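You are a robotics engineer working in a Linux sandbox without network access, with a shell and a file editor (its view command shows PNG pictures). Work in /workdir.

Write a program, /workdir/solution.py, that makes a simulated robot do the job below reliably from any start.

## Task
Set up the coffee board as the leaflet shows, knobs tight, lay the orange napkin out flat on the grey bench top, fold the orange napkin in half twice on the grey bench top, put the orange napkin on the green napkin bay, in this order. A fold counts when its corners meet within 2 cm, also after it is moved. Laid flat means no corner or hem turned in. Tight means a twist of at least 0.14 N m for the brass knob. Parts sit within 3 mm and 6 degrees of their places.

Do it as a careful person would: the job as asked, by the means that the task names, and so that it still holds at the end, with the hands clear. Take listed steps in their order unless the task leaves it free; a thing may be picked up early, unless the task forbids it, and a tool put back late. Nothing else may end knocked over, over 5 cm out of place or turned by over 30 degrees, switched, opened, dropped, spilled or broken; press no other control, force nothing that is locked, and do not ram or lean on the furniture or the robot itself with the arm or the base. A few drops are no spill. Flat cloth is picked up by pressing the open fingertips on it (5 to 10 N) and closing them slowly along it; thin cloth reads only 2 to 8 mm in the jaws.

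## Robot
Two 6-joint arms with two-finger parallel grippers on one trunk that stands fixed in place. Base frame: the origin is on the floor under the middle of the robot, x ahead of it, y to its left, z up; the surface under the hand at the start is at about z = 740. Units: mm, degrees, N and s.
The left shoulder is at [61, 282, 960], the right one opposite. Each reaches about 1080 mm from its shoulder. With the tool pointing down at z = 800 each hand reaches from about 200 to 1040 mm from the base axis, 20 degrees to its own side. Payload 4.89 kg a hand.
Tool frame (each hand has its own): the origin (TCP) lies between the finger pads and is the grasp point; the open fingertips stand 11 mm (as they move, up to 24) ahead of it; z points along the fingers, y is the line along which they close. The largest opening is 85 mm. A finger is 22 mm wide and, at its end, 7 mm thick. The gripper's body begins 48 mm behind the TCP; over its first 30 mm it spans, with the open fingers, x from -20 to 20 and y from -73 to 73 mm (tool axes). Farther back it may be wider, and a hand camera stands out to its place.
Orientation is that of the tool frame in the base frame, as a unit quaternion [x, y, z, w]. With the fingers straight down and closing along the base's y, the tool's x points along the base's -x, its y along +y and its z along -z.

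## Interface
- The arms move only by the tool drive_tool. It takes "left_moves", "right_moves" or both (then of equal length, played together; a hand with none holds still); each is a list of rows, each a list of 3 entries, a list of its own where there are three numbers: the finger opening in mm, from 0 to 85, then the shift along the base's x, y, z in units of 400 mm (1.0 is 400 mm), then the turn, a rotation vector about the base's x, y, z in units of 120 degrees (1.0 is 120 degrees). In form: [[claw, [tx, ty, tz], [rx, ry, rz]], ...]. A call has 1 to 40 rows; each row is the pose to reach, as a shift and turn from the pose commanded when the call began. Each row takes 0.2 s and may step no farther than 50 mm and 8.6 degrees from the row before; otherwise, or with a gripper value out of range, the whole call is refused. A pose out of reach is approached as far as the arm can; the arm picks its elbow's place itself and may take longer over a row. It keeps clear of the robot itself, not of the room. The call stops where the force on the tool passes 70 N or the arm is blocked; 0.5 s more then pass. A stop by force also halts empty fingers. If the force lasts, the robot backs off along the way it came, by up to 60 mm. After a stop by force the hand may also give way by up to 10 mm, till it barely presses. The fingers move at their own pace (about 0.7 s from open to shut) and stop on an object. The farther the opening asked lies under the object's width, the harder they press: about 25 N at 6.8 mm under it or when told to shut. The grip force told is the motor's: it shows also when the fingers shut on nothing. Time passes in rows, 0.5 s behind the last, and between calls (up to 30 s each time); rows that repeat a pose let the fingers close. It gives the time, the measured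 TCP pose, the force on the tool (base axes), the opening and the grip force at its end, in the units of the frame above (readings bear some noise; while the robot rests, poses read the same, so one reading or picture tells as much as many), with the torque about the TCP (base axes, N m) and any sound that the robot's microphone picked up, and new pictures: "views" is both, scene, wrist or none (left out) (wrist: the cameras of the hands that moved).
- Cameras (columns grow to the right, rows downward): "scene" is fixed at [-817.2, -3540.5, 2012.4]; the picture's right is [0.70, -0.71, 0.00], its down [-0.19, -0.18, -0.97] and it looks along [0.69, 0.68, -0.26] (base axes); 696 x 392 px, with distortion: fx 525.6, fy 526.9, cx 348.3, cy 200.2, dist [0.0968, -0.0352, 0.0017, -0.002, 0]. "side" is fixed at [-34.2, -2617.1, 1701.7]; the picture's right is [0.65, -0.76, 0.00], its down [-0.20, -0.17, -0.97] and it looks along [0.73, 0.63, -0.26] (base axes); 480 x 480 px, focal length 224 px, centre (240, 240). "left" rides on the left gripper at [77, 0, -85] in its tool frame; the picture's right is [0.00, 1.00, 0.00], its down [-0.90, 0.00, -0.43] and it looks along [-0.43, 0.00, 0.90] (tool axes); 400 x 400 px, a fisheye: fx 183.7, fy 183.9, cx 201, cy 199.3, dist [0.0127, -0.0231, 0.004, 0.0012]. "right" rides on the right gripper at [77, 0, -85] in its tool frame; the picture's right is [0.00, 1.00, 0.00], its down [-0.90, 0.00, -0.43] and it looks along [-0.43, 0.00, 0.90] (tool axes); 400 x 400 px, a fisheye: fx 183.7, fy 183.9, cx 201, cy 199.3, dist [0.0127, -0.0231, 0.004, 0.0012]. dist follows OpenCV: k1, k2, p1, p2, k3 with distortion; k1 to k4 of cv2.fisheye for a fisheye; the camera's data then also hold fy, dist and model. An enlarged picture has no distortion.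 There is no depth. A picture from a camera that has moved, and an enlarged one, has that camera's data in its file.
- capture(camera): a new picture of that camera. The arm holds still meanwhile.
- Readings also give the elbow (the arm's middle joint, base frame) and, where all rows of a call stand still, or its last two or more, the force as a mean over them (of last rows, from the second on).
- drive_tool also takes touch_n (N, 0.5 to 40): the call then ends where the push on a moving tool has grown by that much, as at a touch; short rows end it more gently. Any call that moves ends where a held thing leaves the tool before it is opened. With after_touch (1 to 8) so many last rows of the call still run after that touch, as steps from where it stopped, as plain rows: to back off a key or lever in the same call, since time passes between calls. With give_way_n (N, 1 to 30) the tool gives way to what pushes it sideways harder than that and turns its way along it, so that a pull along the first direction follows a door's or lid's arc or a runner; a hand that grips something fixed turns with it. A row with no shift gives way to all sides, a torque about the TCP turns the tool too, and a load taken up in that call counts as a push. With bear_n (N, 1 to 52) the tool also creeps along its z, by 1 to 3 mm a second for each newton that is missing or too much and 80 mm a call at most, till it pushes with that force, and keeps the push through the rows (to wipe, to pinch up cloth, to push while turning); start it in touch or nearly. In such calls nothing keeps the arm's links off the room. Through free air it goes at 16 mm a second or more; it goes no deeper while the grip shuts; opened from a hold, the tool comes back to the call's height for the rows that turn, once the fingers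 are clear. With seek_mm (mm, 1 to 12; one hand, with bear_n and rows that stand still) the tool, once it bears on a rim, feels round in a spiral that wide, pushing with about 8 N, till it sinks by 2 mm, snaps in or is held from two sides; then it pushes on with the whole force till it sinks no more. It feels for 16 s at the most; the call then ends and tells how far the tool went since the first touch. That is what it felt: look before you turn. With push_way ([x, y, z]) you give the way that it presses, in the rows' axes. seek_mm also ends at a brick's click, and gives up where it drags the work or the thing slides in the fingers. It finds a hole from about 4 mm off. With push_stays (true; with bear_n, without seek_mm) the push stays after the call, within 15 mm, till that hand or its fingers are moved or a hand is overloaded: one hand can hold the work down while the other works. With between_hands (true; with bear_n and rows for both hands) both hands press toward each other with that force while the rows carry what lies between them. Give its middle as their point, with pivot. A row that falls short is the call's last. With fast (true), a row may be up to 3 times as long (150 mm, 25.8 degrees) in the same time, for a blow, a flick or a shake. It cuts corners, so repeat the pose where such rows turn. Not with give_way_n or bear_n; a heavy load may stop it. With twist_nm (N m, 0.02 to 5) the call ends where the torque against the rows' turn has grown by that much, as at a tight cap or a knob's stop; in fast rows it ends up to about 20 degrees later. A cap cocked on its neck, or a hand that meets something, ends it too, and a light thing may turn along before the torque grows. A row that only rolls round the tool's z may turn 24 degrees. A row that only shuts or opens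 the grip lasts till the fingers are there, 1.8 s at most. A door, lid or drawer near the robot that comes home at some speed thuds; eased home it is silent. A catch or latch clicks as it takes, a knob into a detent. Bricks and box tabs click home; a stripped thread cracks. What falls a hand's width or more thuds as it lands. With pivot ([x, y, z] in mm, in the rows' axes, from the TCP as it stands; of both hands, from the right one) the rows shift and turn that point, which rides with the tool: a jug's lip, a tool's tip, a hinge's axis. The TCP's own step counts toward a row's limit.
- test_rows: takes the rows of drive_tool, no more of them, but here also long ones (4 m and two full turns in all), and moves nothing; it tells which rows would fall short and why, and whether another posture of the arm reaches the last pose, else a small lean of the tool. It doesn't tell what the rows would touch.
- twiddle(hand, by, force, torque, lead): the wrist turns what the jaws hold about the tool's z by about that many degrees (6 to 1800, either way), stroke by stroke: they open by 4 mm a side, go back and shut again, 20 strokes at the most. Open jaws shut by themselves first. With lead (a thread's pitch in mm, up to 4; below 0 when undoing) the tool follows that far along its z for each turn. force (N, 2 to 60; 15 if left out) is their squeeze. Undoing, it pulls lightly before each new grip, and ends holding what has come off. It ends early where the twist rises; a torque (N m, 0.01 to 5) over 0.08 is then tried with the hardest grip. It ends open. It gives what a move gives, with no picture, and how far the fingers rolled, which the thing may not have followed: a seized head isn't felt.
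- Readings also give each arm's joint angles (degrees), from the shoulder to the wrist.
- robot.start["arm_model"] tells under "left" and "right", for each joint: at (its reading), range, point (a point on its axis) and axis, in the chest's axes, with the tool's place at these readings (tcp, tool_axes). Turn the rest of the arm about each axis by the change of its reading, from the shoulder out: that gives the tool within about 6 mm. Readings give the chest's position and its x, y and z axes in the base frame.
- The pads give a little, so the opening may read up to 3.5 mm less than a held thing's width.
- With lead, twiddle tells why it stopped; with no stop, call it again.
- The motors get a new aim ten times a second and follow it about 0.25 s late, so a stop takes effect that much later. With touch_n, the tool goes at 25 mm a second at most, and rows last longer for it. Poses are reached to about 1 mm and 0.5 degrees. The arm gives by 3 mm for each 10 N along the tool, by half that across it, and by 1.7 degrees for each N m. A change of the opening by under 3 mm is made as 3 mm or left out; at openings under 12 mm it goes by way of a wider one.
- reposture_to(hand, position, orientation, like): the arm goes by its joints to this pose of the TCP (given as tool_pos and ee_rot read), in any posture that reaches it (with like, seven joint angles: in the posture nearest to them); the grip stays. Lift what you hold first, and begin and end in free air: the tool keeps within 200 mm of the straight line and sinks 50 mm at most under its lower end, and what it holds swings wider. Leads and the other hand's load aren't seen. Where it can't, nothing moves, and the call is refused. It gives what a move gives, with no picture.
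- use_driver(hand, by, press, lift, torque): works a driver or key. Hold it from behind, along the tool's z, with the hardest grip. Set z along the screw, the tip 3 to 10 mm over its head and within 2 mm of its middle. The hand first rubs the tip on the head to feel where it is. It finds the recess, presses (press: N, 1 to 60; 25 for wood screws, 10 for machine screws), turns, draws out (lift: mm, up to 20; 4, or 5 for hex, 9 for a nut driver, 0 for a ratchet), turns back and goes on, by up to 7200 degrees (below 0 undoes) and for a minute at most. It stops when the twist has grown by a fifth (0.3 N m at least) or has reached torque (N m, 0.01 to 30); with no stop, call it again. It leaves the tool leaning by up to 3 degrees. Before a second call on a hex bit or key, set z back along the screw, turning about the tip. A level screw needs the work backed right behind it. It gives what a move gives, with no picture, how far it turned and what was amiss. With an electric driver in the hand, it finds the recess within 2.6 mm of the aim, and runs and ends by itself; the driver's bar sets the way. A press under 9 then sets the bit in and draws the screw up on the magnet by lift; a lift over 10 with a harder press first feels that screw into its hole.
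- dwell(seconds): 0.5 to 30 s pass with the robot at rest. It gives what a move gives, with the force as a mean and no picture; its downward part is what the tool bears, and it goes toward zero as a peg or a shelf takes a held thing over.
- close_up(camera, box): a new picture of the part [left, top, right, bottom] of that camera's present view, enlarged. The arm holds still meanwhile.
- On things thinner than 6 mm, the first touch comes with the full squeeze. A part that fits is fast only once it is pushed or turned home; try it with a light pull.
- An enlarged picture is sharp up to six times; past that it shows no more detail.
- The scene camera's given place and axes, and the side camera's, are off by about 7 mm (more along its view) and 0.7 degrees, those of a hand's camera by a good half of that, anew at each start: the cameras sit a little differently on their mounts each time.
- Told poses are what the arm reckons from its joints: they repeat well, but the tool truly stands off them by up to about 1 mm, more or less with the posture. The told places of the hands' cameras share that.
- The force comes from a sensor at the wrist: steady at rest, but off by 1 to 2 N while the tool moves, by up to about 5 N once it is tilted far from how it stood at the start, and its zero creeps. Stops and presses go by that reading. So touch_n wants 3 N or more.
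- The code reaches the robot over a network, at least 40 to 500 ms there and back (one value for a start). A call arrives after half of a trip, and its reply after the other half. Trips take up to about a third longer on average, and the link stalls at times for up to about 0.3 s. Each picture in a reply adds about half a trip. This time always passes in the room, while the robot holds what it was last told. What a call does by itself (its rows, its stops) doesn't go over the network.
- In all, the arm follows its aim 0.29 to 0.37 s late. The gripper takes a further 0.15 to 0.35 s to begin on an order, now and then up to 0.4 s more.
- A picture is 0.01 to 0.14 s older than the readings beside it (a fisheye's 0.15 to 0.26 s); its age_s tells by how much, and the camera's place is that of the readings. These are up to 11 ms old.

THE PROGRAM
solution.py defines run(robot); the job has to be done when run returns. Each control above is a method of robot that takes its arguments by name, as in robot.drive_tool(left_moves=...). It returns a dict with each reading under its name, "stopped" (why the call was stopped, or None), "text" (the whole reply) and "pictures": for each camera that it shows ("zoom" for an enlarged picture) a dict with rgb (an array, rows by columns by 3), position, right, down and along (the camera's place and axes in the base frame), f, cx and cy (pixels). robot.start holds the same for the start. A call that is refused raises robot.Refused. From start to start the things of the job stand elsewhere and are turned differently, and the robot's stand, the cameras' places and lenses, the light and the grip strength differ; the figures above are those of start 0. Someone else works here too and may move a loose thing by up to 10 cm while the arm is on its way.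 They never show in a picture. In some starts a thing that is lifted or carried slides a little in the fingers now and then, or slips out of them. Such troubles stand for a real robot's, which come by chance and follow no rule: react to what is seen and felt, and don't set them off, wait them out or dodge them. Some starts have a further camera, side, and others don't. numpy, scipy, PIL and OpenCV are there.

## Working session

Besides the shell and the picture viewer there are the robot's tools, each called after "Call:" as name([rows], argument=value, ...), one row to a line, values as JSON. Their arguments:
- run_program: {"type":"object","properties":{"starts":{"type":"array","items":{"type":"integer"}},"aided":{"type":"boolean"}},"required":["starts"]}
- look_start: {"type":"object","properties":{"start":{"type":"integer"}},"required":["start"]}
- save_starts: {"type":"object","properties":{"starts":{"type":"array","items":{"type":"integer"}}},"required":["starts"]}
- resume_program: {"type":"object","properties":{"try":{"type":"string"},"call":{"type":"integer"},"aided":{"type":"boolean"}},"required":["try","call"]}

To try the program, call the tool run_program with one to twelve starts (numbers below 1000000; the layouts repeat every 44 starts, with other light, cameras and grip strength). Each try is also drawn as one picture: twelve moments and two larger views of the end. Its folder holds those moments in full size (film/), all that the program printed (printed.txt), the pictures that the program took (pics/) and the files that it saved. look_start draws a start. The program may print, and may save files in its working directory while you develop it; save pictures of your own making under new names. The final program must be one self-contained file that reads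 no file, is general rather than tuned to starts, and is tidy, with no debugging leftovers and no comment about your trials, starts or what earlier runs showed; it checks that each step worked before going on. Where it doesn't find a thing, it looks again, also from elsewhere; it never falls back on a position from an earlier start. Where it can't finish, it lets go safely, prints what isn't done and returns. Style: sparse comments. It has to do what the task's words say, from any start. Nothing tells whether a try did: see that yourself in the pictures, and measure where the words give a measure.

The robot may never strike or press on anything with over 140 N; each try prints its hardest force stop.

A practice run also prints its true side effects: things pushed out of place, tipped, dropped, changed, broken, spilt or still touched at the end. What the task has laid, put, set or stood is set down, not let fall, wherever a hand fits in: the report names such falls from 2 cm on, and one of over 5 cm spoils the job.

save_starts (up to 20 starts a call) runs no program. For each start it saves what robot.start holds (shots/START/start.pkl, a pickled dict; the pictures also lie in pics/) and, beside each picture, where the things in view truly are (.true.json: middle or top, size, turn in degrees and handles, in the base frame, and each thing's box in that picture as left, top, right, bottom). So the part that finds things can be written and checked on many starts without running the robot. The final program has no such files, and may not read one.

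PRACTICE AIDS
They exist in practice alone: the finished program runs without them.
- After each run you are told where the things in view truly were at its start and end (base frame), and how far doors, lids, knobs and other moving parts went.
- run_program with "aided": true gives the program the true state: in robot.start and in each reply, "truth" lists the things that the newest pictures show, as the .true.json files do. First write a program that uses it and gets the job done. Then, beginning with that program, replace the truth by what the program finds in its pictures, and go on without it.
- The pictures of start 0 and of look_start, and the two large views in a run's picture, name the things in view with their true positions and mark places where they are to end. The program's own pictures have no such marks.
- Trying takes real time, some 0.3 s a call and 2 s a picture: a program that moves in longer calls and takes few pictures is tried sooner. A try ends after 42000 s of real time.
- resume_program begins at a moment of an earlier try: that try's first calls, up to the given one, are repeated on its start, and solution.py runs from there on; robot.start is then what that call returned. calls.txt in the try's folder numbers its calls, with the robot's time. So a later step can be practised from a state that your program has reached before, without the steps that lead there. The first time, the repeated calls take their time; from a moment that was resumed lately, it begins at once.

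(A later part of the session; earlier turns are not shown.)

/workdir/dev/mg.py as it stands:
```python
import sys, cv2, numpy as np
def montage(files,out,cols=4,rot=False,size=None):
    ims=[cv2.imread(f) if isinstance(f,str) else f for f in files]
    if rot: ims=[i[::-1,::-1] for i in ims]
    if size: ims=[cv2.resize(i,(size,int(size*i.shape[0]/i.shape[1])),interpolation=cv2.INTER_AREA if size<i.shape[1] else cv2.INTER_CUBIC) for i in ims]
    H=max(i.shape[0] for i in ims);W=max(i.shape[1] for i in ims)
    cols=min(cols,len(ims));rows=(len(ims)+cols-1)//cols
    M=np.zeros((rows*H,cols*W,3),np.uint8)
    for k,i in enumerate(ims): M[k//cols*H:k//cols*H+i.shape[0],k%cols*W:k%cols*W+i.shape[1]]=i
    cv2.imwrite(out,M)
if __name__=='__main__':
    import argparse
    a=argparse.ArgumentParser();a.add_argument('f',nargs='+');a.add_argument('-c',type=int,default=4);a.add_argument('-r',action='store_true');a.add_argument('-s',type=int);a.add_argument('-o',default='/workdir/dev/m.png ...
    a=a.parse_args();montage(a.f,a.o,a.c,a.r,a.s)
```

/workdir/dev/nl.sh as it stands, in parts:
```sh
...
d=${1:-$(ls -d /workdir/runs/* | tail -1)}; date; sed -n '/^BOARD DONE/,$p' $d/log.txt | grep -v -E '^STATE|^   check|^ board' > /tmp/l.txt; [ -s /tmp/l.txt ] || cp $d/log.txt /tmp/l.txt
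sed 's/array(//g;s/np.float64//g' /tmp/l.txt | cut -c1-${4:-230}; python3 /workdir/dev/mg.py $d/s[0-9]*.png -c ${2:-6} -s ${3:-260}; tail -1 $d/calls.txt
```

```bash
cd /workdir && for s in 3 7 9 15 16 17 20; do echo "== $s"; sed -n '/^BOARD DONE/,$p' runs/058_start$s/log.txt | grep -E "folds [12]|scooped|placed|free|hanging| bay|lined" | tail -13 | sed -E 's/ sh .*open / /; s/^ +//' | cut -c1-170; done
```

```text
== 3
s10 t1093 c438 folds 1 0.5 PAIRS [7,-2,2]=8 [-5,-3,0]=6 top 15
s11 t1115 c446 lined 0.5 PAIRS [3,-4,0]=5 [3,8,2]=9 top 15
scooped c455 [0,-1,-24]#1 [-65,27,64]#0 [2.4, 2.0] PAIRS [3,-5,0]=6 [1,1,1]=2 top 20
placed c460 [0,1,-24]#1 [-62,-37,64]#0 [2.0, 2.0] SPREAD 32 xy 11 [[-4,-3,30],[-4,-1,32],[2,5,1],[6,0,1]] top 32
free c464 [] SPREAD 10 xy 9 [[1,-5,4],[-2,1,4],[-1,4,1],[3,-1,3]] top 23
s13 t1172 c467 folds 2 0.26 SPREAD 10 xy 9 [[1,-5,4],[-2,1,4],[-1,4,1],[3,-1,3]] top 23
s14 t1193 c475 lined 0.27 SPREAD 9 xy 8 [[5,1,4],[-2,-2,4],[-3,-1,1],[1,2,3]] top 23
scooped c484 [1,-2,-27]#2 [3.6] SPREAD 11 xy 10 [[5,2,23],[-3,0,24],[-3,-4,19],[1,3,23]] top 24
hanging c485 [-2,-2,-29]#2 [2.8] SPREAD 10 xy 10 [[4,3,260],[0,-2,263],[-4,-3,261],[2,2,263]] top 263
placed c487 [-1,-2,-28]#2 [2.8] SPREAD 10 xy 10 [[4,2,45],[-2,0,48],[-4,-4,45],[1,3,47]] top 48
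free c490 [] SPREAD 18 xy 17 [[8,2,12],[2,-2,12],[-10,-2,9],[0,3,10]] top 34
s15 t1249 c492 bay 0.26 SPREAD 18 xy 17 [[8,2,12],[2,-2,12],[-10,-2,9],[0,3,10]] top 34
bay [ 0.15 -0.35 -8.  ] False
== 7
s25 t1387 c552 folds 1 0.5 PAIRS [3,1,0]=3 [0,-3,3]=4 top 13
s26 t1407 c560 lined 0.5 PAIRS [1,-4,1]=4 [1,0,3]=3 top 13
scooped c569 [0,4,-29]#0 [-72,27,71]#0 [1.9, 2.3] PAIRS [0,0,3]=3 [-4,0,0]=4 top 20
placed c574 [1,-3,-29]#0 [-49,-39,83]#2 [1.9, 1.9] SPREAD 30 xy 18 [[-2,2,34],[6,-2,5],[7,-2,8],[-10,3,30]] top 34
free c578 [] SPREAD 4 xy 3 [[0,1,9],[0,0,5],[0,0,7],[0,-2,8]] top 17
s28 t1461 c581 folds 2 0.27 SPREAD 4 xy 3 [[0,1,9],[0,0,5],[0,0,7],[0,-2,8]] top 17
s29 t1481 c589 lined 0.26 SPREAD 4 xy 2 [[-1,0,8],[0,0,4],[0,0,6],[1,-1,7]] top 16
scooped c599 [2,3,-27]#1 [3.4] SPREAD 7 xy 5 [[-1,2,24],[-2,-2,18],[0,0,21],[2,0,22]] top 24
hanging c600 [4,0,-28]#1 [2.7] SPREAD 6 xy 6 [[1,0,267],[-3,-2,265],[0,0,265],[2,1,265]] top 267
placed c602 [2,2,-28]#1 [2.7] SPREAD 6 xy 6 [[0,1,46],[-3,-3,43],[0,0,44],[2,1,44]] top 46
free c605 [] SPREAD 7 xy 6 [[2,-2,14],[-3,2,11],[0,0,13],[2,0,13]] top 22
s30 t1541 c607 bay 0.26 SPREAD 7 xy 6 [[2,-2,14],[-3,2,11],[0,0,13],[2,0,13]] top 22
bay [-1.2   0.32 -8.  ] False
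== 9
s20 t1290 c523 folds 1 0.5 PAIRS [6,-4,5]=9 [-2,-1,4]=5 top 14
s21 t1310 c531 lined 0.49 PAIRS [6,6,5]=10 [0,-2,5]=5 top 13
scooped c540 [0,-2,-28]#0 [-69,30,65]#0 [2.9, 2.9] PAIRS [0,-2,5]=5 [2,6,4]=7 top 24
placed c545 [1,0,-27]#0 [-70,-32,68]#0 [2.3, 2.0] SPREAD 38 xy 9 [[-4,0,33],[-2,4,38],[4,-1,1],[4,-3,6]] top 38
free c549 [] SPREAD 10 xy 9 [[4,-3,8],[-2,4,8],[-2,0,1],[-1,-1,3]] top 19
s23 t1366 c552 folds 2 0.26 SPREAD 10 xy 9 [[4,-3,8],[-2,4,8],[-2,0,1],[-1,-1,3]] top 19
s24 t1386 c560 lined 0.26 SPREAD 9 xy 8 [[2,4,8],[-4,-2,8],[0,-1,1],[1,0,3]] top 18
scooped c569 [1,4,-30]#2 [4.0] SPREAD 9 xy 7 [[4,3,27],[-4,1,26],[0,-3,21],[0,0,24]] top 27
hanging c570 [3,0,-30]#2 [3.2] SPREAD 10 xy 9 [[4,4,266],[-1,-2,268],[-3,-2,263],[0,0,266]] top 268
placed c572 [3,3,-30]#2 [3.2] SPREAD 9 xy 9 [[4,4,48],[-2,0,50],[-1,-4,45],[0,0,47]] top 50
free c575 [] SPREAD 10 xy 8 [[4,2,15],[0,-2,15],[-3,-2,9],[0,0,9]] top 22
s25 t1440 c577 bay 0.26 SPREAD 10 xy 8 [[4,2,15],[0,-2,15],[-3,-2,9],[0,0,9]] top 22
bay [ 0.55 -0.58 -8.  ] False
== 15
s38 t1518 c626 folds 1 0.5 PAIRS [-3,1,9]=10 [0,3,1]=3 top 12
s39 t1538 c634 lined 0.5 PAIRS [-2,-3,8]=9 [-3,0,1]=3 top 12
scooped c643 [0,7,-32]#1 [-74,26,71]#1 [2.0, 2.0] PAIRS [-4,0,1]=4 [-1,0,1]=1 top 21
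placed c648 [2,-6,-31]#2 [-42,-44,83]#0 [2.0, 2.0] SPREAD 37 xy 20 [[7,-4,2],[-9,5,32],[-6,3,33],[9,-3,1]] top 33
free c652 [] SPREAD 9 xy 7 [[2,-1,2],[-2,-1,6],[-4,1,7],[4,0,1]] top 14
s41 t1591 c655 folds 2 0.26 SPREAD 9 xy 7 [[2,-1,2],[-2,-1,6],[-4,1,7],[4,0,1]] top 14
s42 t1611 c663 lined 0.26 SPREAD 9 xy 8 [[0,1,2],[1,-2,6],[-1,-4,6],[0,4,1]] top 13
scooped c673 [-1,2,-29]#2 [2.7] SPREAD 4 xy 4 [[0,1,23],[0,0,23],[-2,-2,23],[0,2,23]] top 23
hanging c674 [3,1,-29]#2 [2.7] SPREAD 5 xy 4 [[1,1,265],[0,0,263],[-1,-2,265],[0,2,267]] top 267
placed c676 [1,3,-30]#2 [2.7] SPREAD 4 xy 4 [[1,1,46],[1,-1,46],[-1,-2,47],[0,1,46]] top 47
free c679 [] SPREAD 17 xy 11 [[2,2,13],[2,-2,21],[2,-4,22],[-6,4,9]] top 26
s43 t1669 c681 bay 0.26 SPREAD 17 xy 11 [[2,2,13],[2,-2,21],[2,-4,22],[-6,4,9]] top 26
bay [-14.56 -10.91  -8.  ] True
== 16
s17 t1190 c472 folds 1 0.5 PAIRS [5,-3,0]=6 [-2,7,1]=7 top 14
s18 t1210 c480 lined 0.5 PAIRS [3,7,0]=8 [-7,-3,1]=8 top 13
scooped c489 [1,1,-24]#3 [-70,30,67]#2 [2.0, 2.0] PAIRS [-6,-2,1]=6 [-4,0,2]=4 top 20
placed c494 [0,0,-25]#3 [-69,-28,71]#3 [2.0, 2.0] SPREAD 32 xy 10 [[6,0,1],[1,-2,2],[-4,1,31],[-4,0,31]] top 33
free c498 [] SPREAD 10 xy 7 [[2,1,1],[-3,0,2],[3,-3,9],[-3,1,8]] top 19
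s20 t1264 c501 folds 2 0.27 SPREAD 10 xy 7 [[2,1,1],[-3,0,2],[3,-3,9],[-3,1,8]] top 19
s21 t1284 c509 lined 0.26 SPREAD 9 xy 7 [[0,3,1],[0,-2,2],[2,3,9],[-2,-3,8]] top 20
scooped c518 [1,1,-25]#0 [3.6] SPREAD 8 xy 8 [[0,0,18],[0,-2,17],[2,4,22],[-4,-1,20]] top 22
hanging c519 [0,0,-23]#1 [2.8] SPREAD 8 xy 8 [[0,0,263],[-2,-2,261],[4,4,265],[-2,-2,265]] top 265
placed c521 [1,0,-24]#1 [2.8] SPREAD 8 xy 8 [[0,0,43],[0,-2,42],[3,4,45],[-2,-2,46]] top 46
free c524 [] SPREAD 14 xy 10 [[-5,0,9],[0,-1,11],[5,3,19],[-1,-3,18]] top 27
s22 t1339 c526 bay 0.25 SPREAD 14 xy 10 [[-5,0,9],[0,-1,11],[5,3,19],[-1,-3,18]] top 27
bay [ 0.25  6.29 -8.  ] False
== 17
s30 t1587 c546 folds 1 0.49 PAIRS [2,-2,1]=3 [0,0,1]=1 top 10
s31 t1611 c554 lined 0.49 PAIRS [1,2,1]=2 [1,-1,0]=1 top 10
scooped c563 [0,4,-28]#1 [-72,27,71]#1 [2.0, 2.0] PAIRS [2,-1,0]=2 [3,4,2]=5 top 21
placed c568 [1,-3,-29]#1 [-72,-31,72]#1 [2.0, 2.0] SPREAD 37 xy 21 [[8,-4,1],[-4,0,33],[-11,6,32],[7,-2,1]] top 34
free c572 [] SPREAD 6 xy 6 [[2,-2,1],[-2,1,3],[-2,2,2],[1,-1,1]] top 12
s33 t1674 c575 folds 2 0.27 SPREAD 6 xy 6 [[2,-2,1],[-2,1,3],[-2,2,2],[1,-1,1]] top 12
s34 t1698 c583 lined 0.27 SPREAD 6 xy 6 [[2,3,1],[-1,-2,3],[-2,-2,2],[1,2,1]] top 11
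scooped c592 [-1,1,-32]#1 [3.2] SPREAD 6 xy 5 [[2,1,22],[-2,-1,24],[-2,-1,24],[2,2,24]] top 24
hanging c593 [1,1,-32]#2 [2.8] SPREAD 4 xy 4 [[0,2,267],[0,-2,268],[-2,-2,268],[2,2,268]] top 268
placed c595 [0,1,-32]#2 [2.8] SPREAD 4 xy 4 [[1,1,46],[-1,-1,49],[-1,-1,48],[1,2,48]] top 49
free c598 [] SPREAD 10 xy 9 [[1,4,9],[-1,-5,12],[-2,-2,10],[1,3,9]] top 37
s35 t1761 c600 bay 0.24 SPREAD 10 xy 9 [[1,4,9],[-1,-5,12],[-2,-2,10],[1,3,9]] top 37
bay [ 1.44 -4.86 -8.  ] False
== 20
s23 t1296 c509 folds 1 0.5 PAIRS [2,-2,4]=5 [-1,1,6]=6 top 13
s24 t1317 c517 lined 0.5 PAIRS [2,1,4]=5 [-3,-1,5]=6 top 13
scooped c526 [0,5,-28]#2 [-71,26,69]#2 [2.1, 2.1] PAIRS [4,4,2]=6 [-2,-1,5]=5 top 22
placed c531 [0,-4,-28]#2 [-71,-35,70]#2 [2.3, 2.3] SPREAD 36 xy 17 [[6,-4,5],[-10,6,32],[-2,0,33],[6,-2,1]] top 35
free c535 [] SPREAD 20 xy 7 [[1,0,2],[-1,0,10],[-3,-2,20],[2,2,1]] top 20
s26 t1374 c538 folds 2 0.26 SPREAD 20 xy 7 [[1,0,2],[-1,0,10],[-3,-2,20],[2,2,1]] top 20
s27 t1394 c546 lined 0.25 SPREAD 20 xy 7 [[0,1,2],[0,0,10],[2,-4,20],[-2,2,1]] top 20
scooped c555 [1,1,-27]#3 [3.1] SPREAD 8 xy 5 [[0,1,23],[0,1,24],[0,2,25],[0,-3,19]] top 25
hanging c556 [1,-1,-27]#3 [3.1] SPREAD 8 xy 7 [[0,1,267],[0,1,269],[2,1,269],[-4,-2,265]] top 269
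placed c558 [2,1,-27]#3 [2.7] SPREAD 8 xy 6 [[1,1,47],[0,1,48],[1,2,49],[-2,-3,44]] top 49
free c561 [] SPREAD 19 xy 7 [[3,2,10],[0,0,18],[1,-4,27],[-4,2,9]] top 27
s28 t1450 c563 bay 0.26 SPREAD 19 xy 7 [[3,2,10],[0,0,18],[1,-4,27],[-4,2,9]] top 27
bay [-0.25 -5.   -8.  ] False
```

```bash
cd /workdir && python3 dev/mg.py runs/058_start{3,7,9,15,16,17,20}/s*_bay.png $(for s in 3 7 9 15 16 17 20; do ls runs/058_start$s/s*_folds.png | tail -1; done) -c 7 -s 280; cat dev/dab_old.py; ls runs/058_start3 | head -50 | tr '\n' ' '; ls runs/058_start3/pics runs/058_start3/film | head
```

```text
def dab(scene, hand, point, yaw=0.0, height=0.0):
    """Presses a corner down that stands up."""
    bring(scene, {hand: (fingertips(point, height + 50), (yaw, 0))}, 0)
    move({hand: [(fingertips(point, height + 14),), (fingertips(point, height + 5),), (None,)]}, step=14)
    bear({hand: [(0, np.zeros(3), 0)] * 3}, 8)
    lift_off([hand], 50)


calls.txt film.png log.txt printed.txt s01_look.png s02_round.png s03_look.png s04_round.png s05_look.png s06_look.png s07_folds.png s08_lined.png s09_far.png s10_folds.png s11_lined.png s12_far.png s13_folds.png s14_lined.png s15_bay.png solution.py trace.txt v001_scan.pkl v002_board.pkl v003_leaflet.pkl v004_cal.pkl v005_cal.pkl v006_cal.pkl v007_cal.pkl v008_cal.pkl v009_cal.pkl v010_scan.pkl v011_bridge.pkl v012_filter.pkl v013_mug.pkl v014_mug.pkl v015_glass.pkl v016_dripper.pkl v017_lid.pkl v018_milk_pot.pkl v019_milk_pot.pkl v020_sugar_pot.pkl v021_sugar_pot.pkl v022_scan.pkl v023_milk_pot.pkl v024_milk_pot.pkl v025_cal.pkl v026_cal.pkl v027_cal.pkl v028_cal.pkl v029_cal.pkl ls: cannot access 'runs/058_start3/pics': No such file or directory
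ls: cannot access 'runs/058_start3/film': No such file or directory
```

View /workdir/dev/m.png

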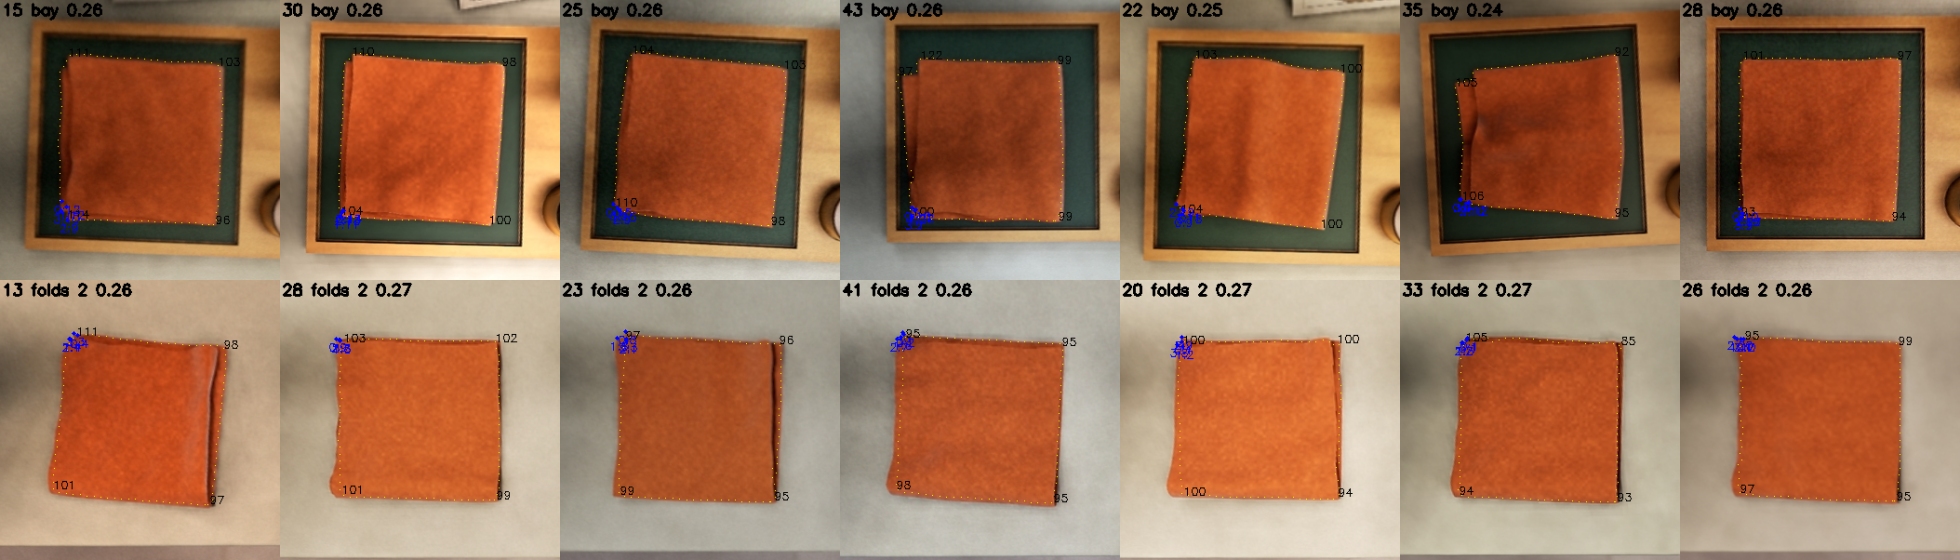

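```bash
cd /workdir && sed -n '/^BOARD DONE/,$p' runs/058_start13/log.txt | grep -v -E '^STATE|^   check|^ board' | sed -n 4,36p | sed 's/np.float64//g' | cut -c1-150; python3 dev/mg.py runs/058_start13/s{02,04,06,08,10,12,14}*.png runs/058_start17/s{04,06,08,10,12,14,16}*.png runs/058_start2/s{02,04,06,08,10}*.png -c 7 -s 220; echo; grep -n -A14 "route sugar" runs/058_start8/log.txt | cut -c1-420
```

```text
 held post holder 49.9 change [ 0.7  -0.41 -0.46] [-0.03 -0.33  0.  ] 0.92 no truth
 down post holder [ 0.17  0.38 -0.36] [ 0.  -0.3  1.6] no truth
holder at [ 816.66 -329.42  740.  ] 102.78 for [ 816.59 -330.2   740.  ] 102.98 from [ 749.56 -130.11  740.  ] 102.84
s1 t1003 c412 look sh 0.29 size [126,278] yaw -30 at [593,-203] sq [5,147] | open 0.3 sides [84,221,115,159] diag 274 113 z [1,2,4,8]
  hem [(1.7, [683, -170], [508, -300]), (2.9, [673, -90], [508, -300])]
  pinch 40 0.31 [('left', 2.1, (-0.2)), ('right', 1.6, (-0.2))]
   pinched c416 [5,24,9]#1 [-17,-49,11]#2 [2.1, 1.6] sides [84,209,114,174] diag 285 106 z [1,3,1,2]
  taut 133.41 188.3 [(2.1, (0.6)), (0.0, (-0.3))]
 trouble the napkin slipped out of the fingers
s3 t1039 c428 look sh 0.21 size [149,139] yaw -36 at [561,-225] sq [86,160] | open 0.23 sides [105,82,99,57] diag 104 64 z [14,32,6,3]
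  hem [(6.5, [551, -152], [575, -312]), (9.0, [490, -195], [575, -312])]
s5 t1058 c436 look sh 0.23 size [140,159] yaw 44 at [582,-159] sq [88,126] | open 0.24 sides [110,82,111,69] diag 115 63 z [6,29,6,2]
  hem [(7.2, [584, -84], [580, -249]), (7.4, [584, -84], [580, -249])]
s7 t1076 c444 look sh 0.22 size [162,138] yaw -41 at [580,-163] sq [84,123] | open 0.25 sides [110,81,112,68] diag 114 65 z [5,27,6,1]
  hem [(7.1, [585, -86], [581, -250]), (7.3, [511, -125], [644, -210])]
s9 t1095 c452 look sh 0.23 size [146,160] yaw 39 at [586,-162] sq [84,122] | open 0.25 sides [106,78,112,64] diag 110 67 z [6,24,5,1]
  hem [(7.7, [586, -91], [577, -254]), (8.3, [515, -116], [656, -198])]
s11 t1113 c460 look sh 0.24 size [146,163] yaw 43 at [585,-160] sq [82,122] | open 0.25 sides [104,77,116,65] diag 115 65 z [6,22,5,1]
  hem [(7.8, [581, -89], [582, -253]), (7.9, [581, -89], [582, -253])]
s13 t1131 c468 look sh 0.24 size [147,163] yaw 43 at [585,-160] sq [83,122] | open 0.25 sides [104,78,116,64] diag 115 65 z [6,22,5,1]
  hem [(7.4, [508, -121], [670, -146]), (7.5, [581, -88], [589, -252])]
s15 t1152 c476 look sh 0.28 size [157,168] yaw 32 at [595,-179] sq [102,149] | open 0.28 sides [106,113,104,64] diag 60 67 z [7,17,1,1]
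  hem [(6.6, [503, -169], [680, -204]), (7.5, [620, -75], [625, -248])]
s17 t1173 c484 look sh 0.27 size [157,171] yaw -37 at [586,-176] sq [93,157] | open 0.29 sides [113,107,102,64] diag 73 70 z [11,22,1,1]
  hem [(6.6, [559, -89], [577, -256]), (7.1, [696, -156], [522, -235])]
s19 t1191 c492 look sh 0.28 size [160,172] yaw -38 at [585,-179] sq [97,155] | open 0.29 sides [115,107,106,63] diag 82 73 z [12,23,1,1]
  hem [(6.0, [696, -160], [511, -230]), (6.3, [696, -160], [511, -230])]
s21 t1212 c500 look sh 0.28 size [161,170] yaw 25 at [592,-178] sq [94,163] | open 0.3 sides [116,110,107,63] diag 83 74 z [12,23,1,1]
  hem [(5.7, [627, -70], [601, -265]), (6.1, [503, -150], [657, -231])]
  pinch 40 0.19 [('left', 3.2, (0.3)), ('right', 1.6, (0.0))]
   pinched c504 [-40,-15,10]#3 [-12,32,11]#2 [3.2, 1.6] sides [121,104,106,65] diag 111 68 z [16,26,1,1]
  taut 143.7 250.2 [(3.2, (-2.2)), (1.6, (2.4))]
   laid c507 [-53,38,4]#0 [59,-43,2]#2 [3.2, 1.6] sides [190,169,127,121] diag 209 82 z [1,10,1,0]

162:route sugar pot left [0. 0.] [-42.37   0.  ]  [648.07 194.46 748.  ]
163-   check sugar pot [491.78 536.72 740.  ] 0.0 0.95 0.16
164- seen sugar pot [491.78 536.72 740.  ] moved [0.29 0.98 0.  ] [err [0.8, 0.7, 0.0] yaw -75.0 truetilt 0]
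165- gripped sugar pot 44.5 [ 0.02 -0.22  0.16] [-2.  -0.1  0.2] 33.2
166- trouble a move was stopped: stopped in row 8 (left hand): the held thing left the tool; the commanded pose is now the measured one 38.4 [610.2 278.  851.3] [{'name': 'sugar pot', 'centre': [554.0, 437.0, 763.0], 'size': [46.0, 46.0, 40.0], 'yaw': 162.0, 'tilt': 90, 'foot_top_z': [735.0, 792.0]}]
167:route sugar pot left [-45.   0.] [-42.37   0.  ]  [648.07 194.46 748.  ]
168-   check sugar pot [602.63 271.63 740.  ] 0.0 0.2 0.17
169-refind sugar pot
170-   check sugar pot [414.57 125.31 740.  ] 0.0 0.17 0.9
171-   check sugar pot [421.73 239.71 740.  ] 0.0 0.15 0.61
172-   check sugar pot [414.44 119.94 740.  ] 0.0 0.15 0.64
173-   check sugar pot [548.04 444.08 740.  ] 0.0 0.21 0.88
174-   check sugar pot [562.02 431.07 740.  ] 0.0 0.18 0.88
175-   check sugar pot [1081.5   602.84  740.  ] 0.0 0.12 0.5
176-   check sugar pot [556.75 316.54 740.  ] 0.0 0.22 0.99
177-   check sugar pot [417.87 425.3  740.  ] 0.0 0.2 0.5
178-   check sugar pot [419.69   3.15 740.  ] 0.0 0.17 0.97
179-   check sugar pot [ 420.9 -191.4  740. ] 0.0 0.12 1.0
180-   check sugar pot [545.58 412.19 740.  ] 0.0 0.2 0.61
181-   check sugar pot [1068.61  627.01  740.  ] 0.0 0.12 0.5
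```

View /workdir/dev/m.png

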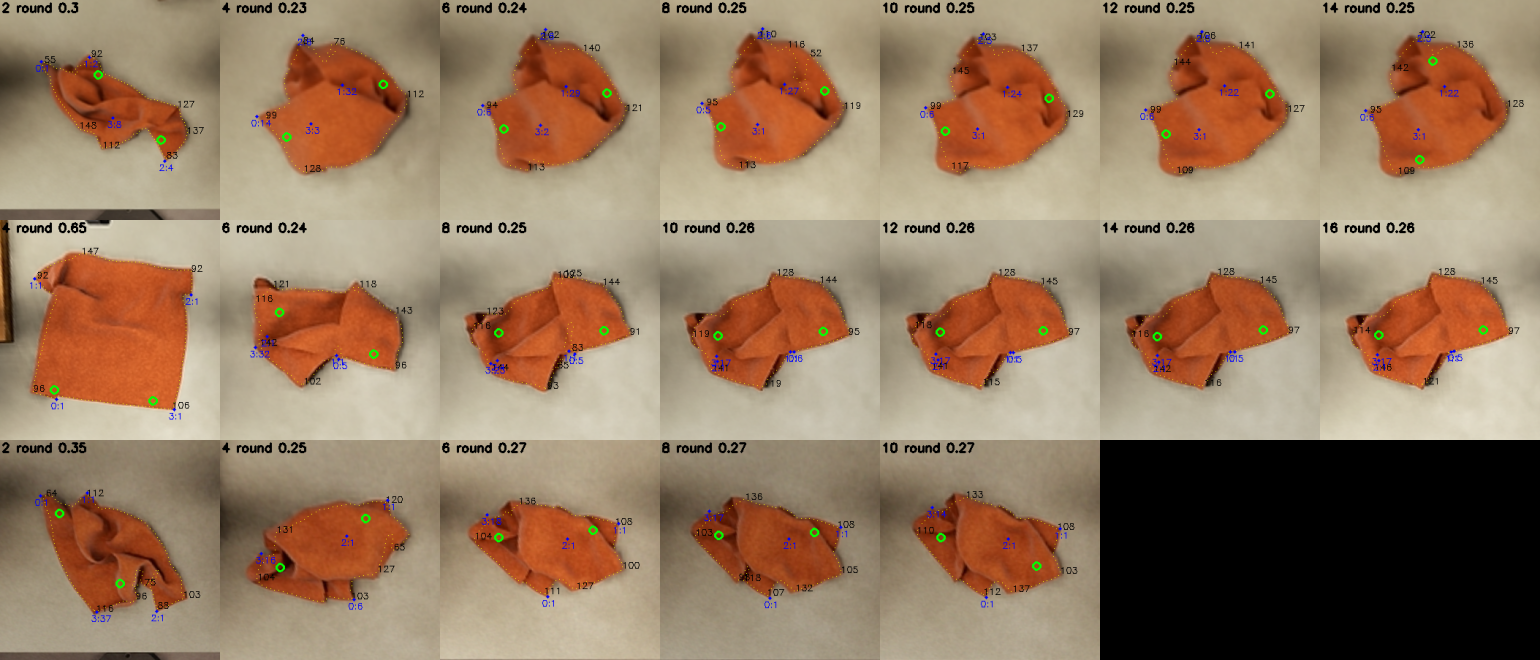

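```bash
cd /workdir && for s in 058_start7 058_start17 055_start15 058_start3; do echo "== $s"; sed -n '/^route lid/,/^BOARD DONE/p' runs/$s/log.txt | grep -v "^   check" | sed 's/np.float64//g' | cut -c1-200; done; echo; grep -h "slipped out\|left the tool" runs/0{1,5}*/log.txt | grep -v napkin | cut -c1-90 | sort | uniq -c; ls -d runs/0{1,5}*/ | wc -l; grep -l "route lid" runs/*/log.txt | wc -l
```

```text
== 058_start7
route lid left [0. 0.] [-76.39   0.  ]  [656.44 419.54 781.7 ]
 seen lid [500.61 731.23 740.  ] moved [-0.21 -1.01  0.  ] [err [0.6, 0.2, 0.0] yaw 26.0 truetilt 0]
 gripped lid 13.7 [-0.11 -0.03  0.09] [0.4 0.5 0.4] 22.7
 held lid 13.7 change [ 0.36 -0.61 -1.31] [-0.87 -0.52 -0.01] 0.89 [err [0.1, -1.5, -1.8] yaw 25.7 truetilt 0]
 board [ 0.42 -0.3  -0.2 ] -0.0 0.04 0.55
 guide [-0.57  0.28  0.  ] 0.65
 down lid [-0.52  0.71  4.28] [-0.2  0.7  0.4] [err [0.8, -0.8, -0.0] yaw 25.8 truetilt 2]
 down lid [ 0.28 -0.19  3.88] [-0.2 -0.1  1.5] [err [0.3, -1.4, 1.6] yaw 26.0 truetilt 5]
 down lid [-0.13 -0.63  2.08] [-0.3 -0.1  1.4] [err [0.5, -1.4, 2.8] yaw 25.8 truetilt 7]
 held lid 13.7 change [ 0.67 -0.69 -5.24] [-0.84 -0.54 -0.01] 0.72 [err [1.2, -1.5, -1.4] yaw 25.8 truetilt 7]
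 board [ 0.43 -0.31 -0.36] -0.03 0.01 0.54
 guide [-0.9   0.35  0.  ] 0.62
 down lid [ 0.43 -0.57 -0.64] [-0.1 -0.3  1.6] [err [1.4, -1.0, -1.9] yaw 25.8 truetilt 7]
 in lid 1 (0, 0, 0)
 board [ 0.46 -0.19 -0.5 ] 0.05 0.09 0.63
 after lid [-0.47 -0.12  0.  ] 0.0 [err [0.9, 0.3, 2.7] yaw 11.7 truetilt 9]
BOARD DONE 889.7 c344
== 058_start17
route lid left [0. 0.] [-72.06   0.  ]  [641.56 334.17 781.7 ]
 seen lid [479.25 636.42 740.  ] moved [ 0.77 -1.21  0.  ] [err [0.3, -0.6, 0.0] yaw 26.0 truetilt 0]
 gripped lid 13.6 [0.25 0.38 0.29] [-0.6 -0.1  0.7] 20.3
 held lid 13.6 change [-0.64  0.53  0.02] [0.05 0.27 0.  ] 0.79 [err [-0.4, 0.3, 0.1] yaw 27.0 truetilt 0]
 board [-0.14 -0.3   0.08] -0.08 0.06 0.54
 guide [-0.21  0.86  0.  ] 0.67
 down lid [0.52 0.   5.11] [-0.5 -0.1  1.3] [err [-0.3, 0.8, 1.8] yaw 27.0 truetilt 4]
 down lid [-0.51 -0.27  0.72] [-0.2  0.   1. ] [err [-0.8, 0.8, 2.4] yaw 26.5 truetilt 4]
 in lid 0 (-1, 0, 0)
 board [-0.17 -0.38 -0.12] -0.01 0.07 0.63
 after lid [-0.17  0.12  0.  ] 0.0 [err [0.4, -1.2, 1.7] yaw 11.9 truetilt 3]
BOARD DONE 1048.3 c346
== 055_start15
route lid left [0. 0.] [-74.69   0.  ]  [708.18 381.47 781.7 ]
 seen lid [610.3  805.66 740.  ] moved [-0.96 -0.25  0.  ] [err [0.3, -0.3, 0.0] yaw 33.0 truetilt 0]
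 gripped lid 13.7 [-0.4  -0.36 -0.41] [ 0.2 -0.2  1. ] 44.4
 held lid 13.7 change [-0.78 -1.21 -1.27] [-1.75  0.45  0.  ] 0.89 [err [-0.6, -1.7, -1.5] yaw 32.7 truetilt 0]
 board [-0.3  -0.18  0.15] -0.05 0.05 0.53
 guide [-0.39  1.01  0.  ] 0.75
 held lid 13.7 change [-0.73  0.36  0.63] [0.45 0.58 0.01] 0.84 [err [-0.3, 0.2, 1.9] yaw 32.1 truetilt 2]
 down lid [0.26 1.88 6.23] [-0.8  0.1  0.6] False
 held lid 13.7 change [-1.05  0.19 -0.15] [-0.86  0.63  0.04] 0.82 [err [-0.9, 0.8, 2.6] yaw 25.8 truetilt 6]
 seek 2.86 None [-5.5 -3.8  9.6]
 board [-0.02 -0.35  0.31] -0.01 0.05 0.61
 after lid [1.02 0.03 0.  ] 0.0 [err [-1.8, -0.9, 1.7] yaw 10.3 truetilt 9]
BOARD DONE 798.0 c302
== 058_start3
route lid left [0. 0.] [-77.07   0.  ]  [646.37 317.87 781.7 ]
 seen lid [558.6  702.66 740.  ] moved [-0.37  0.55  0.  ] [err [-0.4, -0.3, 0.0] yaw 52.0 truetilt 0]
 gripped lid 13.6 [-0.1   0.24  0.19] [0.3 0.4 0.5] 20.2
 held lid 13.6 change [-0.36 -0.03  0.13] [-0.37  0.06 -0.  ] 0.86 [err [-0.5, 0.6, 0.5] yaw 52.2 truetilt 0]
 board [ 0.52 -0.11  0.09] -0.1 0.06 0.51
 guide [-0.1   0.17  0.  ] 0.73
 down lid [ 0.31 -0.05 -0.77] [0.2 0.5 1. ] [err [0.0, -0.0, -0.1] yaw 52.7 truetilt 0]
 in lid 0 (0, 0, 0)
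 board [ 0.44 -0.17  0.16] -0.03 0.02 0.58
 after lid [-0.55  0.9   0.  ] 0.0 [err [0.8, -0.3, 0.7] yaw 37.9 truetilt 0]
BOARD DONE 900.6 c353

      1  trouble a move was stopped: stopped in row 1 (left hand): the held thing left the tool; t
      2  trouble a move was stopped: stopped in row 3 (left hand): the held thing left the tool; t
      1  trouble a move was stopped: stopped in row 5 (left hand): the held thing left the tool; t
      1  trouble a move was stopped: stopped in row 7 (left hand): the held thing left the tool; t
      1  trouble a move was stopped: stopped in row 7 (right hand): the held thing left the tool; 
      1  trouble a move was stopped: stopped in row 8 (left hand): the held thing left the tool; t
67
31
```

```bash
cd /workdir && cat src/d_things.py
```

```text
# ---------------------------------------------------------------- the things

class Kind:
    """A kind of thing: its edges, coloured spots, solids (x, y, half x, half y, rounding, top) and grip."""

    def __init__(self, name, edges, spots, solids, period=0, grip=None):
        self.name, self.edges, self.period = name, edges, period
        self.spots = {tone: np.array(points, float) for tone, points in spots.items()}
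        self.solids = np.array(solids, float)
        self.width, self.depth, self.sides = grip or (None, None, None)
        self.height = self.solids[:, 5].max()
        self.radius = (norm(np.abs(self.solids[:, :2]) + self.solids[:, 2:4]) + self.solids[:, 4]).max()
        self.points = np.concatenate([edge(400 * (way(a) + UP))[::3, 0] for edge in edges for a in (40, 160, 280)])
        half = self.solids[0, 2:4]
        self.discs = (dots(np.linspace(-1, 1, 3) * (half[0] - half[1]), (0,), 0), half[1] * 2 ** 0.5) if half.any() \
            else ([(0, 0, 0)], self.radius)
        corners = way(np.arange(22.5, 360, 45))[:, :2]
        self.shell = np.array([at(solid[:2] + np.sign(c) * solid[2:4] + 1.08 * solid[4] * c, z)
                               for solid in self.solids for c in corners for z in (0, solid[5])])

    def hull(self, place, margin=0.0):
        """The modelled edges in the world, spread sideways by a margin."""
        return (place.world(self.points)[:, None] + ring(np.zeros(3), margin, 4 if margin else 1)).reshape(-1, 3)


def pot(name, outer, height, foot, spots, depth):
    edges = [rim(outer, height), rim(outer - 3, height), flank(foot, 2, outer, height - 2), rim(foot, 0, wall=1)]
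    return Kind(name, edges, spots, [(0, 0, 0, 0, outer, height)], grip=(2 * outer, depth, None))


def page(s, t):
    """A point of the leaning leaflet, from its lower right corner."""
    return np.array([s, t * np.sin(np.radians(30)), 0.8 + t * np.cos(np.radians(30))])


SOCKETS = [(35, 48), (150, 48)]
WELLS = {"mug": (92.5, 48, 30), "sugar pot": (32, -58, 24), "milk pot": (96, -58, 22), "glass": (158, -58, 19)}
BAY = np.array([-98.0, 0.0, 8.0])

BOARD = Kind("board",
             [*oblong((195, 100), 16), bar((-9, -88, 16), (-9, 88, 16)),
              *[rim(r, 16, (x, y)) for x, y, r in WELLS.values()],
              *[edge for socket in SOCKETS for edge in oblong((10.4, 10.4), 27, socket)]],
             {"green": dots((-165, -98, -30), (-65, 65), 8), "wood": dots((5, 65, 125, 185), (-90, -10, 90), 16)},
             [(93, 0, 102, 100, 0, 16), (-191, 0, 4, 100, 0, 16), (-98, 95, 90, 5, 0, 16), (-98, -95, 90, 5, 0, 16),
              *[(x, y, 10.4, 10.4, 0, 27) for x, y in SOCKETS]], 360)
LEAFLET = Kind("leaflet",
               [*[bar(page(-151.7, t), page(-17.2, t)) for t in (0, 10.7, 80)],
                *[bar(page(s, 12), page(s, 78)) for s in (0, -17.2, -88.4, -151.7)]],
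               {"green": [page(s, t) for s in (-140, -100) for t in (23, 68)] + [page(-268, 54)],
                "pale": [page(s, t) for s in (-7, -162, -310) for t in (25, 75)]},
               [(-210, 110 + t / 2, 210, 110 - t / 2, 0, (t + 18) * 1.74) for t in range(0, 150, 15)], 360)
HOLDER = Kind("post holder", oblong((50, 25), 24, foot=0),
              {"wood": dots((-43, 0, 43), (-18, 18), 24), "plain": dots((-66, 66), (0,), 24) + [(0, 38, 24), (0, -38, 0)]},
              [(0, 0, 50, 25, 0, 24)], 180, (50, 6, (0,)))
STUD = [flank(2.9, 121, 2.9, 128), rim(2, 130)]
POST = Kind("post", [*oblong((7, 7), 110, foot=0), flank(2.9, 113, 2.9, 127), rim(2, 130)],
            {"dark": [(0, 0, z) for z in (30, 45, 60, 75, 90, 105)], "brass": [(0, 0, z) for z in (114, 120, 126)]},
            [(0, 0, 7, 7, 0, 110), (0, 0, 0, 0, 3, 130)], 90, (14, 78, (0, 90)))
BRIDGE = Kind("bridge", [*oblong((70, 34), 10), rim(23.2, 10), rim(3.8, 10, (57.5, 0)), rim(3.8, 10, (-57.5, 0))],
              {"brown": dots((-62, -35, 35, 62), (-24, 24), 10), "plain": dots((-8, 8), (0,), 5)},
              [(0, 0, 70, 34, 0, 10)], 180, (68, 1.5, (0,)))
KNOB = Kind("knob", [rim(10.6, 15.5), rim(10.8, 0, wall=1), flank(10.8, 1, 10.8, 13)],
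            {"brass": ring(12 * UP, 5, 6), "plain": ring(8 * UP, 20, 6)}, [(0, 0, 0, 0, 11, 17)], 0, (21.5, 3, None))
HANDLE = [np.array(p, float) for p in ((0, -31, 51), (0, -42, 50), (0, -45.7, 44), (0, -45.7, 23))]
MUG = Kind("mug", [rim(29, 60), rim(26, 60), flank(29, 2, 29, 58), rim(29, 0, wall=1),
                   tube(*HANDLE[:2], 2.8), tube(*HANDLE[2:], 2.8)],
           {"red": np.r_[ring(60 * UP, 27.5, 8), dots((0,), (-34, -37, -40, -43, -45), 50)], "plain": ring(60 * UP, 12, 4)},
           [(0, 0, 0, 0, 29, 60), (0, -38, 0, 9, 3, 52)], 360, (58, 38, (35, 45, 60, 90, 120, 135, 145)))
DRIPPER = Kind("dripper", [rim(37, 62), rim(34, 62), flank(24.5, 34, 35.4, 60), rim(29, 11.5, wall=1)],
               {"pale": np.r_[ring(62 * UP, 35.5, 8), ring(62 * UP, 20, 4)]}, [(0, 0, 0, 0, 37, 62)], 0, (73.5, 48, None))
FILTER = Kind("filter", [rim(38, 44.8), rim(27.4, 44.8), rim(38, 42, wall=1)],
              {"black": ring(45 * UP, 33, 8), "brass": ring(45 * UP, 17, 6)}, [(0, 0, 0, 0, 38, 45)], 0, (76, 36, None))
LID = Kind("lid", [rim(23.9, 10.2), rim(23.9, 6.6, wall=1), flank(7, 12, 7, 22)],
           {"brown": np.r_[ring(10 * UP, 17, 8), [(0, 0, 15)]], "plain": ring(8 * UP, 34, 6)},
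           [(0, 0, 0, 0, 24, 11), (0, 0, 0, 0, 7, 24)], 0, (14, 13, None))
SUGAR = pot("sugar pot", 23, 40, 23, {"dim": ring(40 * UP, 12, 6), "plain": ring(40 * UP, 21.5, 8)}, 14)
MILK = pot("milk pot", 21, 55, 21, {"black": ring(55 * UP, 14, 8), "plain": ring(55 * UP, 19.5, 8)}, 28)
GLASS = pot("glass", 21, 62, 18, {"blue": np.r_[ring(62 * UP, 19.5, 8), ring(45 * UP, 9, 4)]}, 36)
COUNTS = {BOARD: 1, LEAFLET: 1, HOLDER: 1, BRIDGE: 1, FILTER: 1, MUG: 1, GLASS: 1, DRIPPER: 1, LID: 1, MILK: 1, SUGAR: 1,
          KNOB: 2, POST: 2}


class Chart:
    """One picture laid out on the bench's level, for sweeping a model over it."""

    def __init__(self, view, grid):
        self.view, self.grid = view, grid
        points = grid.points(BENCH)
        self.seen = view.shows(points).astype(np.float32)
        self.tones = view.tones(points)
        slopes = [ndimage.gaussian_filter(self.tones * [1, 0.8, 0.8], (0.8, 0.8, 0), order=order)
                  for order in ((1, 0, 0), (0, 1, 0))]
        across = [np.minimum(norm(slopes[0] * c + slopes[1] * s) / 0.1, 1.5) for c, s, _ in way(np.arange(4) * 45.0)]
        self.layers = {k: cv2.dilate(np.clip(across[k] - across[k - 2], 0, 1).astype(np.float32), np.ones((3, 3)))
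                       * self.seen for k in range(4)}

    def layer(self, key):
        if key not in self.layers:
            self.layers[key] = likeness(self.tones, key).astype(np.float32) * self.seen
        return self.layers[key]

    def sweep(self, keys, offsets, region):
        """The mean of the layers at the offsets, for a thing standing at each cell of the region."""
        eye, total, count = self.view.eye, 0, 0
        for key, offset in zip(keys, offsets):
            scale = (eye[2] - BENCH) / (eye[2] - offset[2])
            row, column = self.grid.cells(eye[:2] + (region.low + offset[:2] - eye[:2]) * scale)
            step = scale * region.pitch / self.grid.pitch
            matrix = np.array([[step, 0, column], [0, step, row]])
            value, seen = [cv2.warpAffine(image, matrix, region.shape[::-1], flags=cv2.WARP_INVERSE_MAP)
                           for image in (self.layer(key), self.seen)]
            total, count = total + value, count + seen
        return total / np.maximum(count, 0.7 * len(offsets))

    def search(self, kind, region, z=BENCH, yaws=None, most=4):
        """The likeliest places of a thing of this kind, best first."""
        yaws = np.arange(0, kind.period or 1, 15.0) if yaws is None else yaws
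        narrow = max(region.shape) * region.pitch < 100
        eye = self.view.eye - region.place(np.array(region.shape) / 2, 0) if narrow else np.array([0, 0.01, 1e4])
        scores = []
        for yaw in yaws:
            place = Place(z * UP, yaw)
            pairs = place.world(np.concatenate([edge(place.local(eye)) for edge in kind.edges]))
            pairs = pairs[::len(pairs) // 50 + 1]
            flat = (pairs - eye) / (eye[2] - pairs[..., 2:])
            turns = np.round(heading((flat[:, 1] - flat[:, 0]).T) / 45 + 2).astype(int) % 4
            score = 0.1 + self.sweep(turns, pairs[:, 0], region)
            for tone, points in kind.spots.items():
                score = score * (0.1 + 0.9 * self.sweep([tone] * len(points), place.world(points), region))
            scores.append(cv2.GaussianBlur(score, (3, 3), 0))
        best = np.max(scores, 0)
        peaks = np.argwhere(best >= ndimage.maximum_filter(best, int(24 / region.pitch) | 1))
        peaks = sorted(map(tuple, peaks), key=lambda cell: -best[cell])[:most]
        return [(best[cell], Place(region.place(cell, z), yaws[np.argmax([s[cell] for s in scores])])) for cell in peaks]


def colouring(kind, place, view):
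    """How well the worst of the thing's colours shows."""
    shares = []
    for tone, points in kind.spots.items():
        points = place.world(points)
        seen = view.shows(points)
        shares.append((likeness(view.tones(points), tone) * seen).sum() / max(seen.sum(), 0.5 * len(seen)))
    return min(shares)
```

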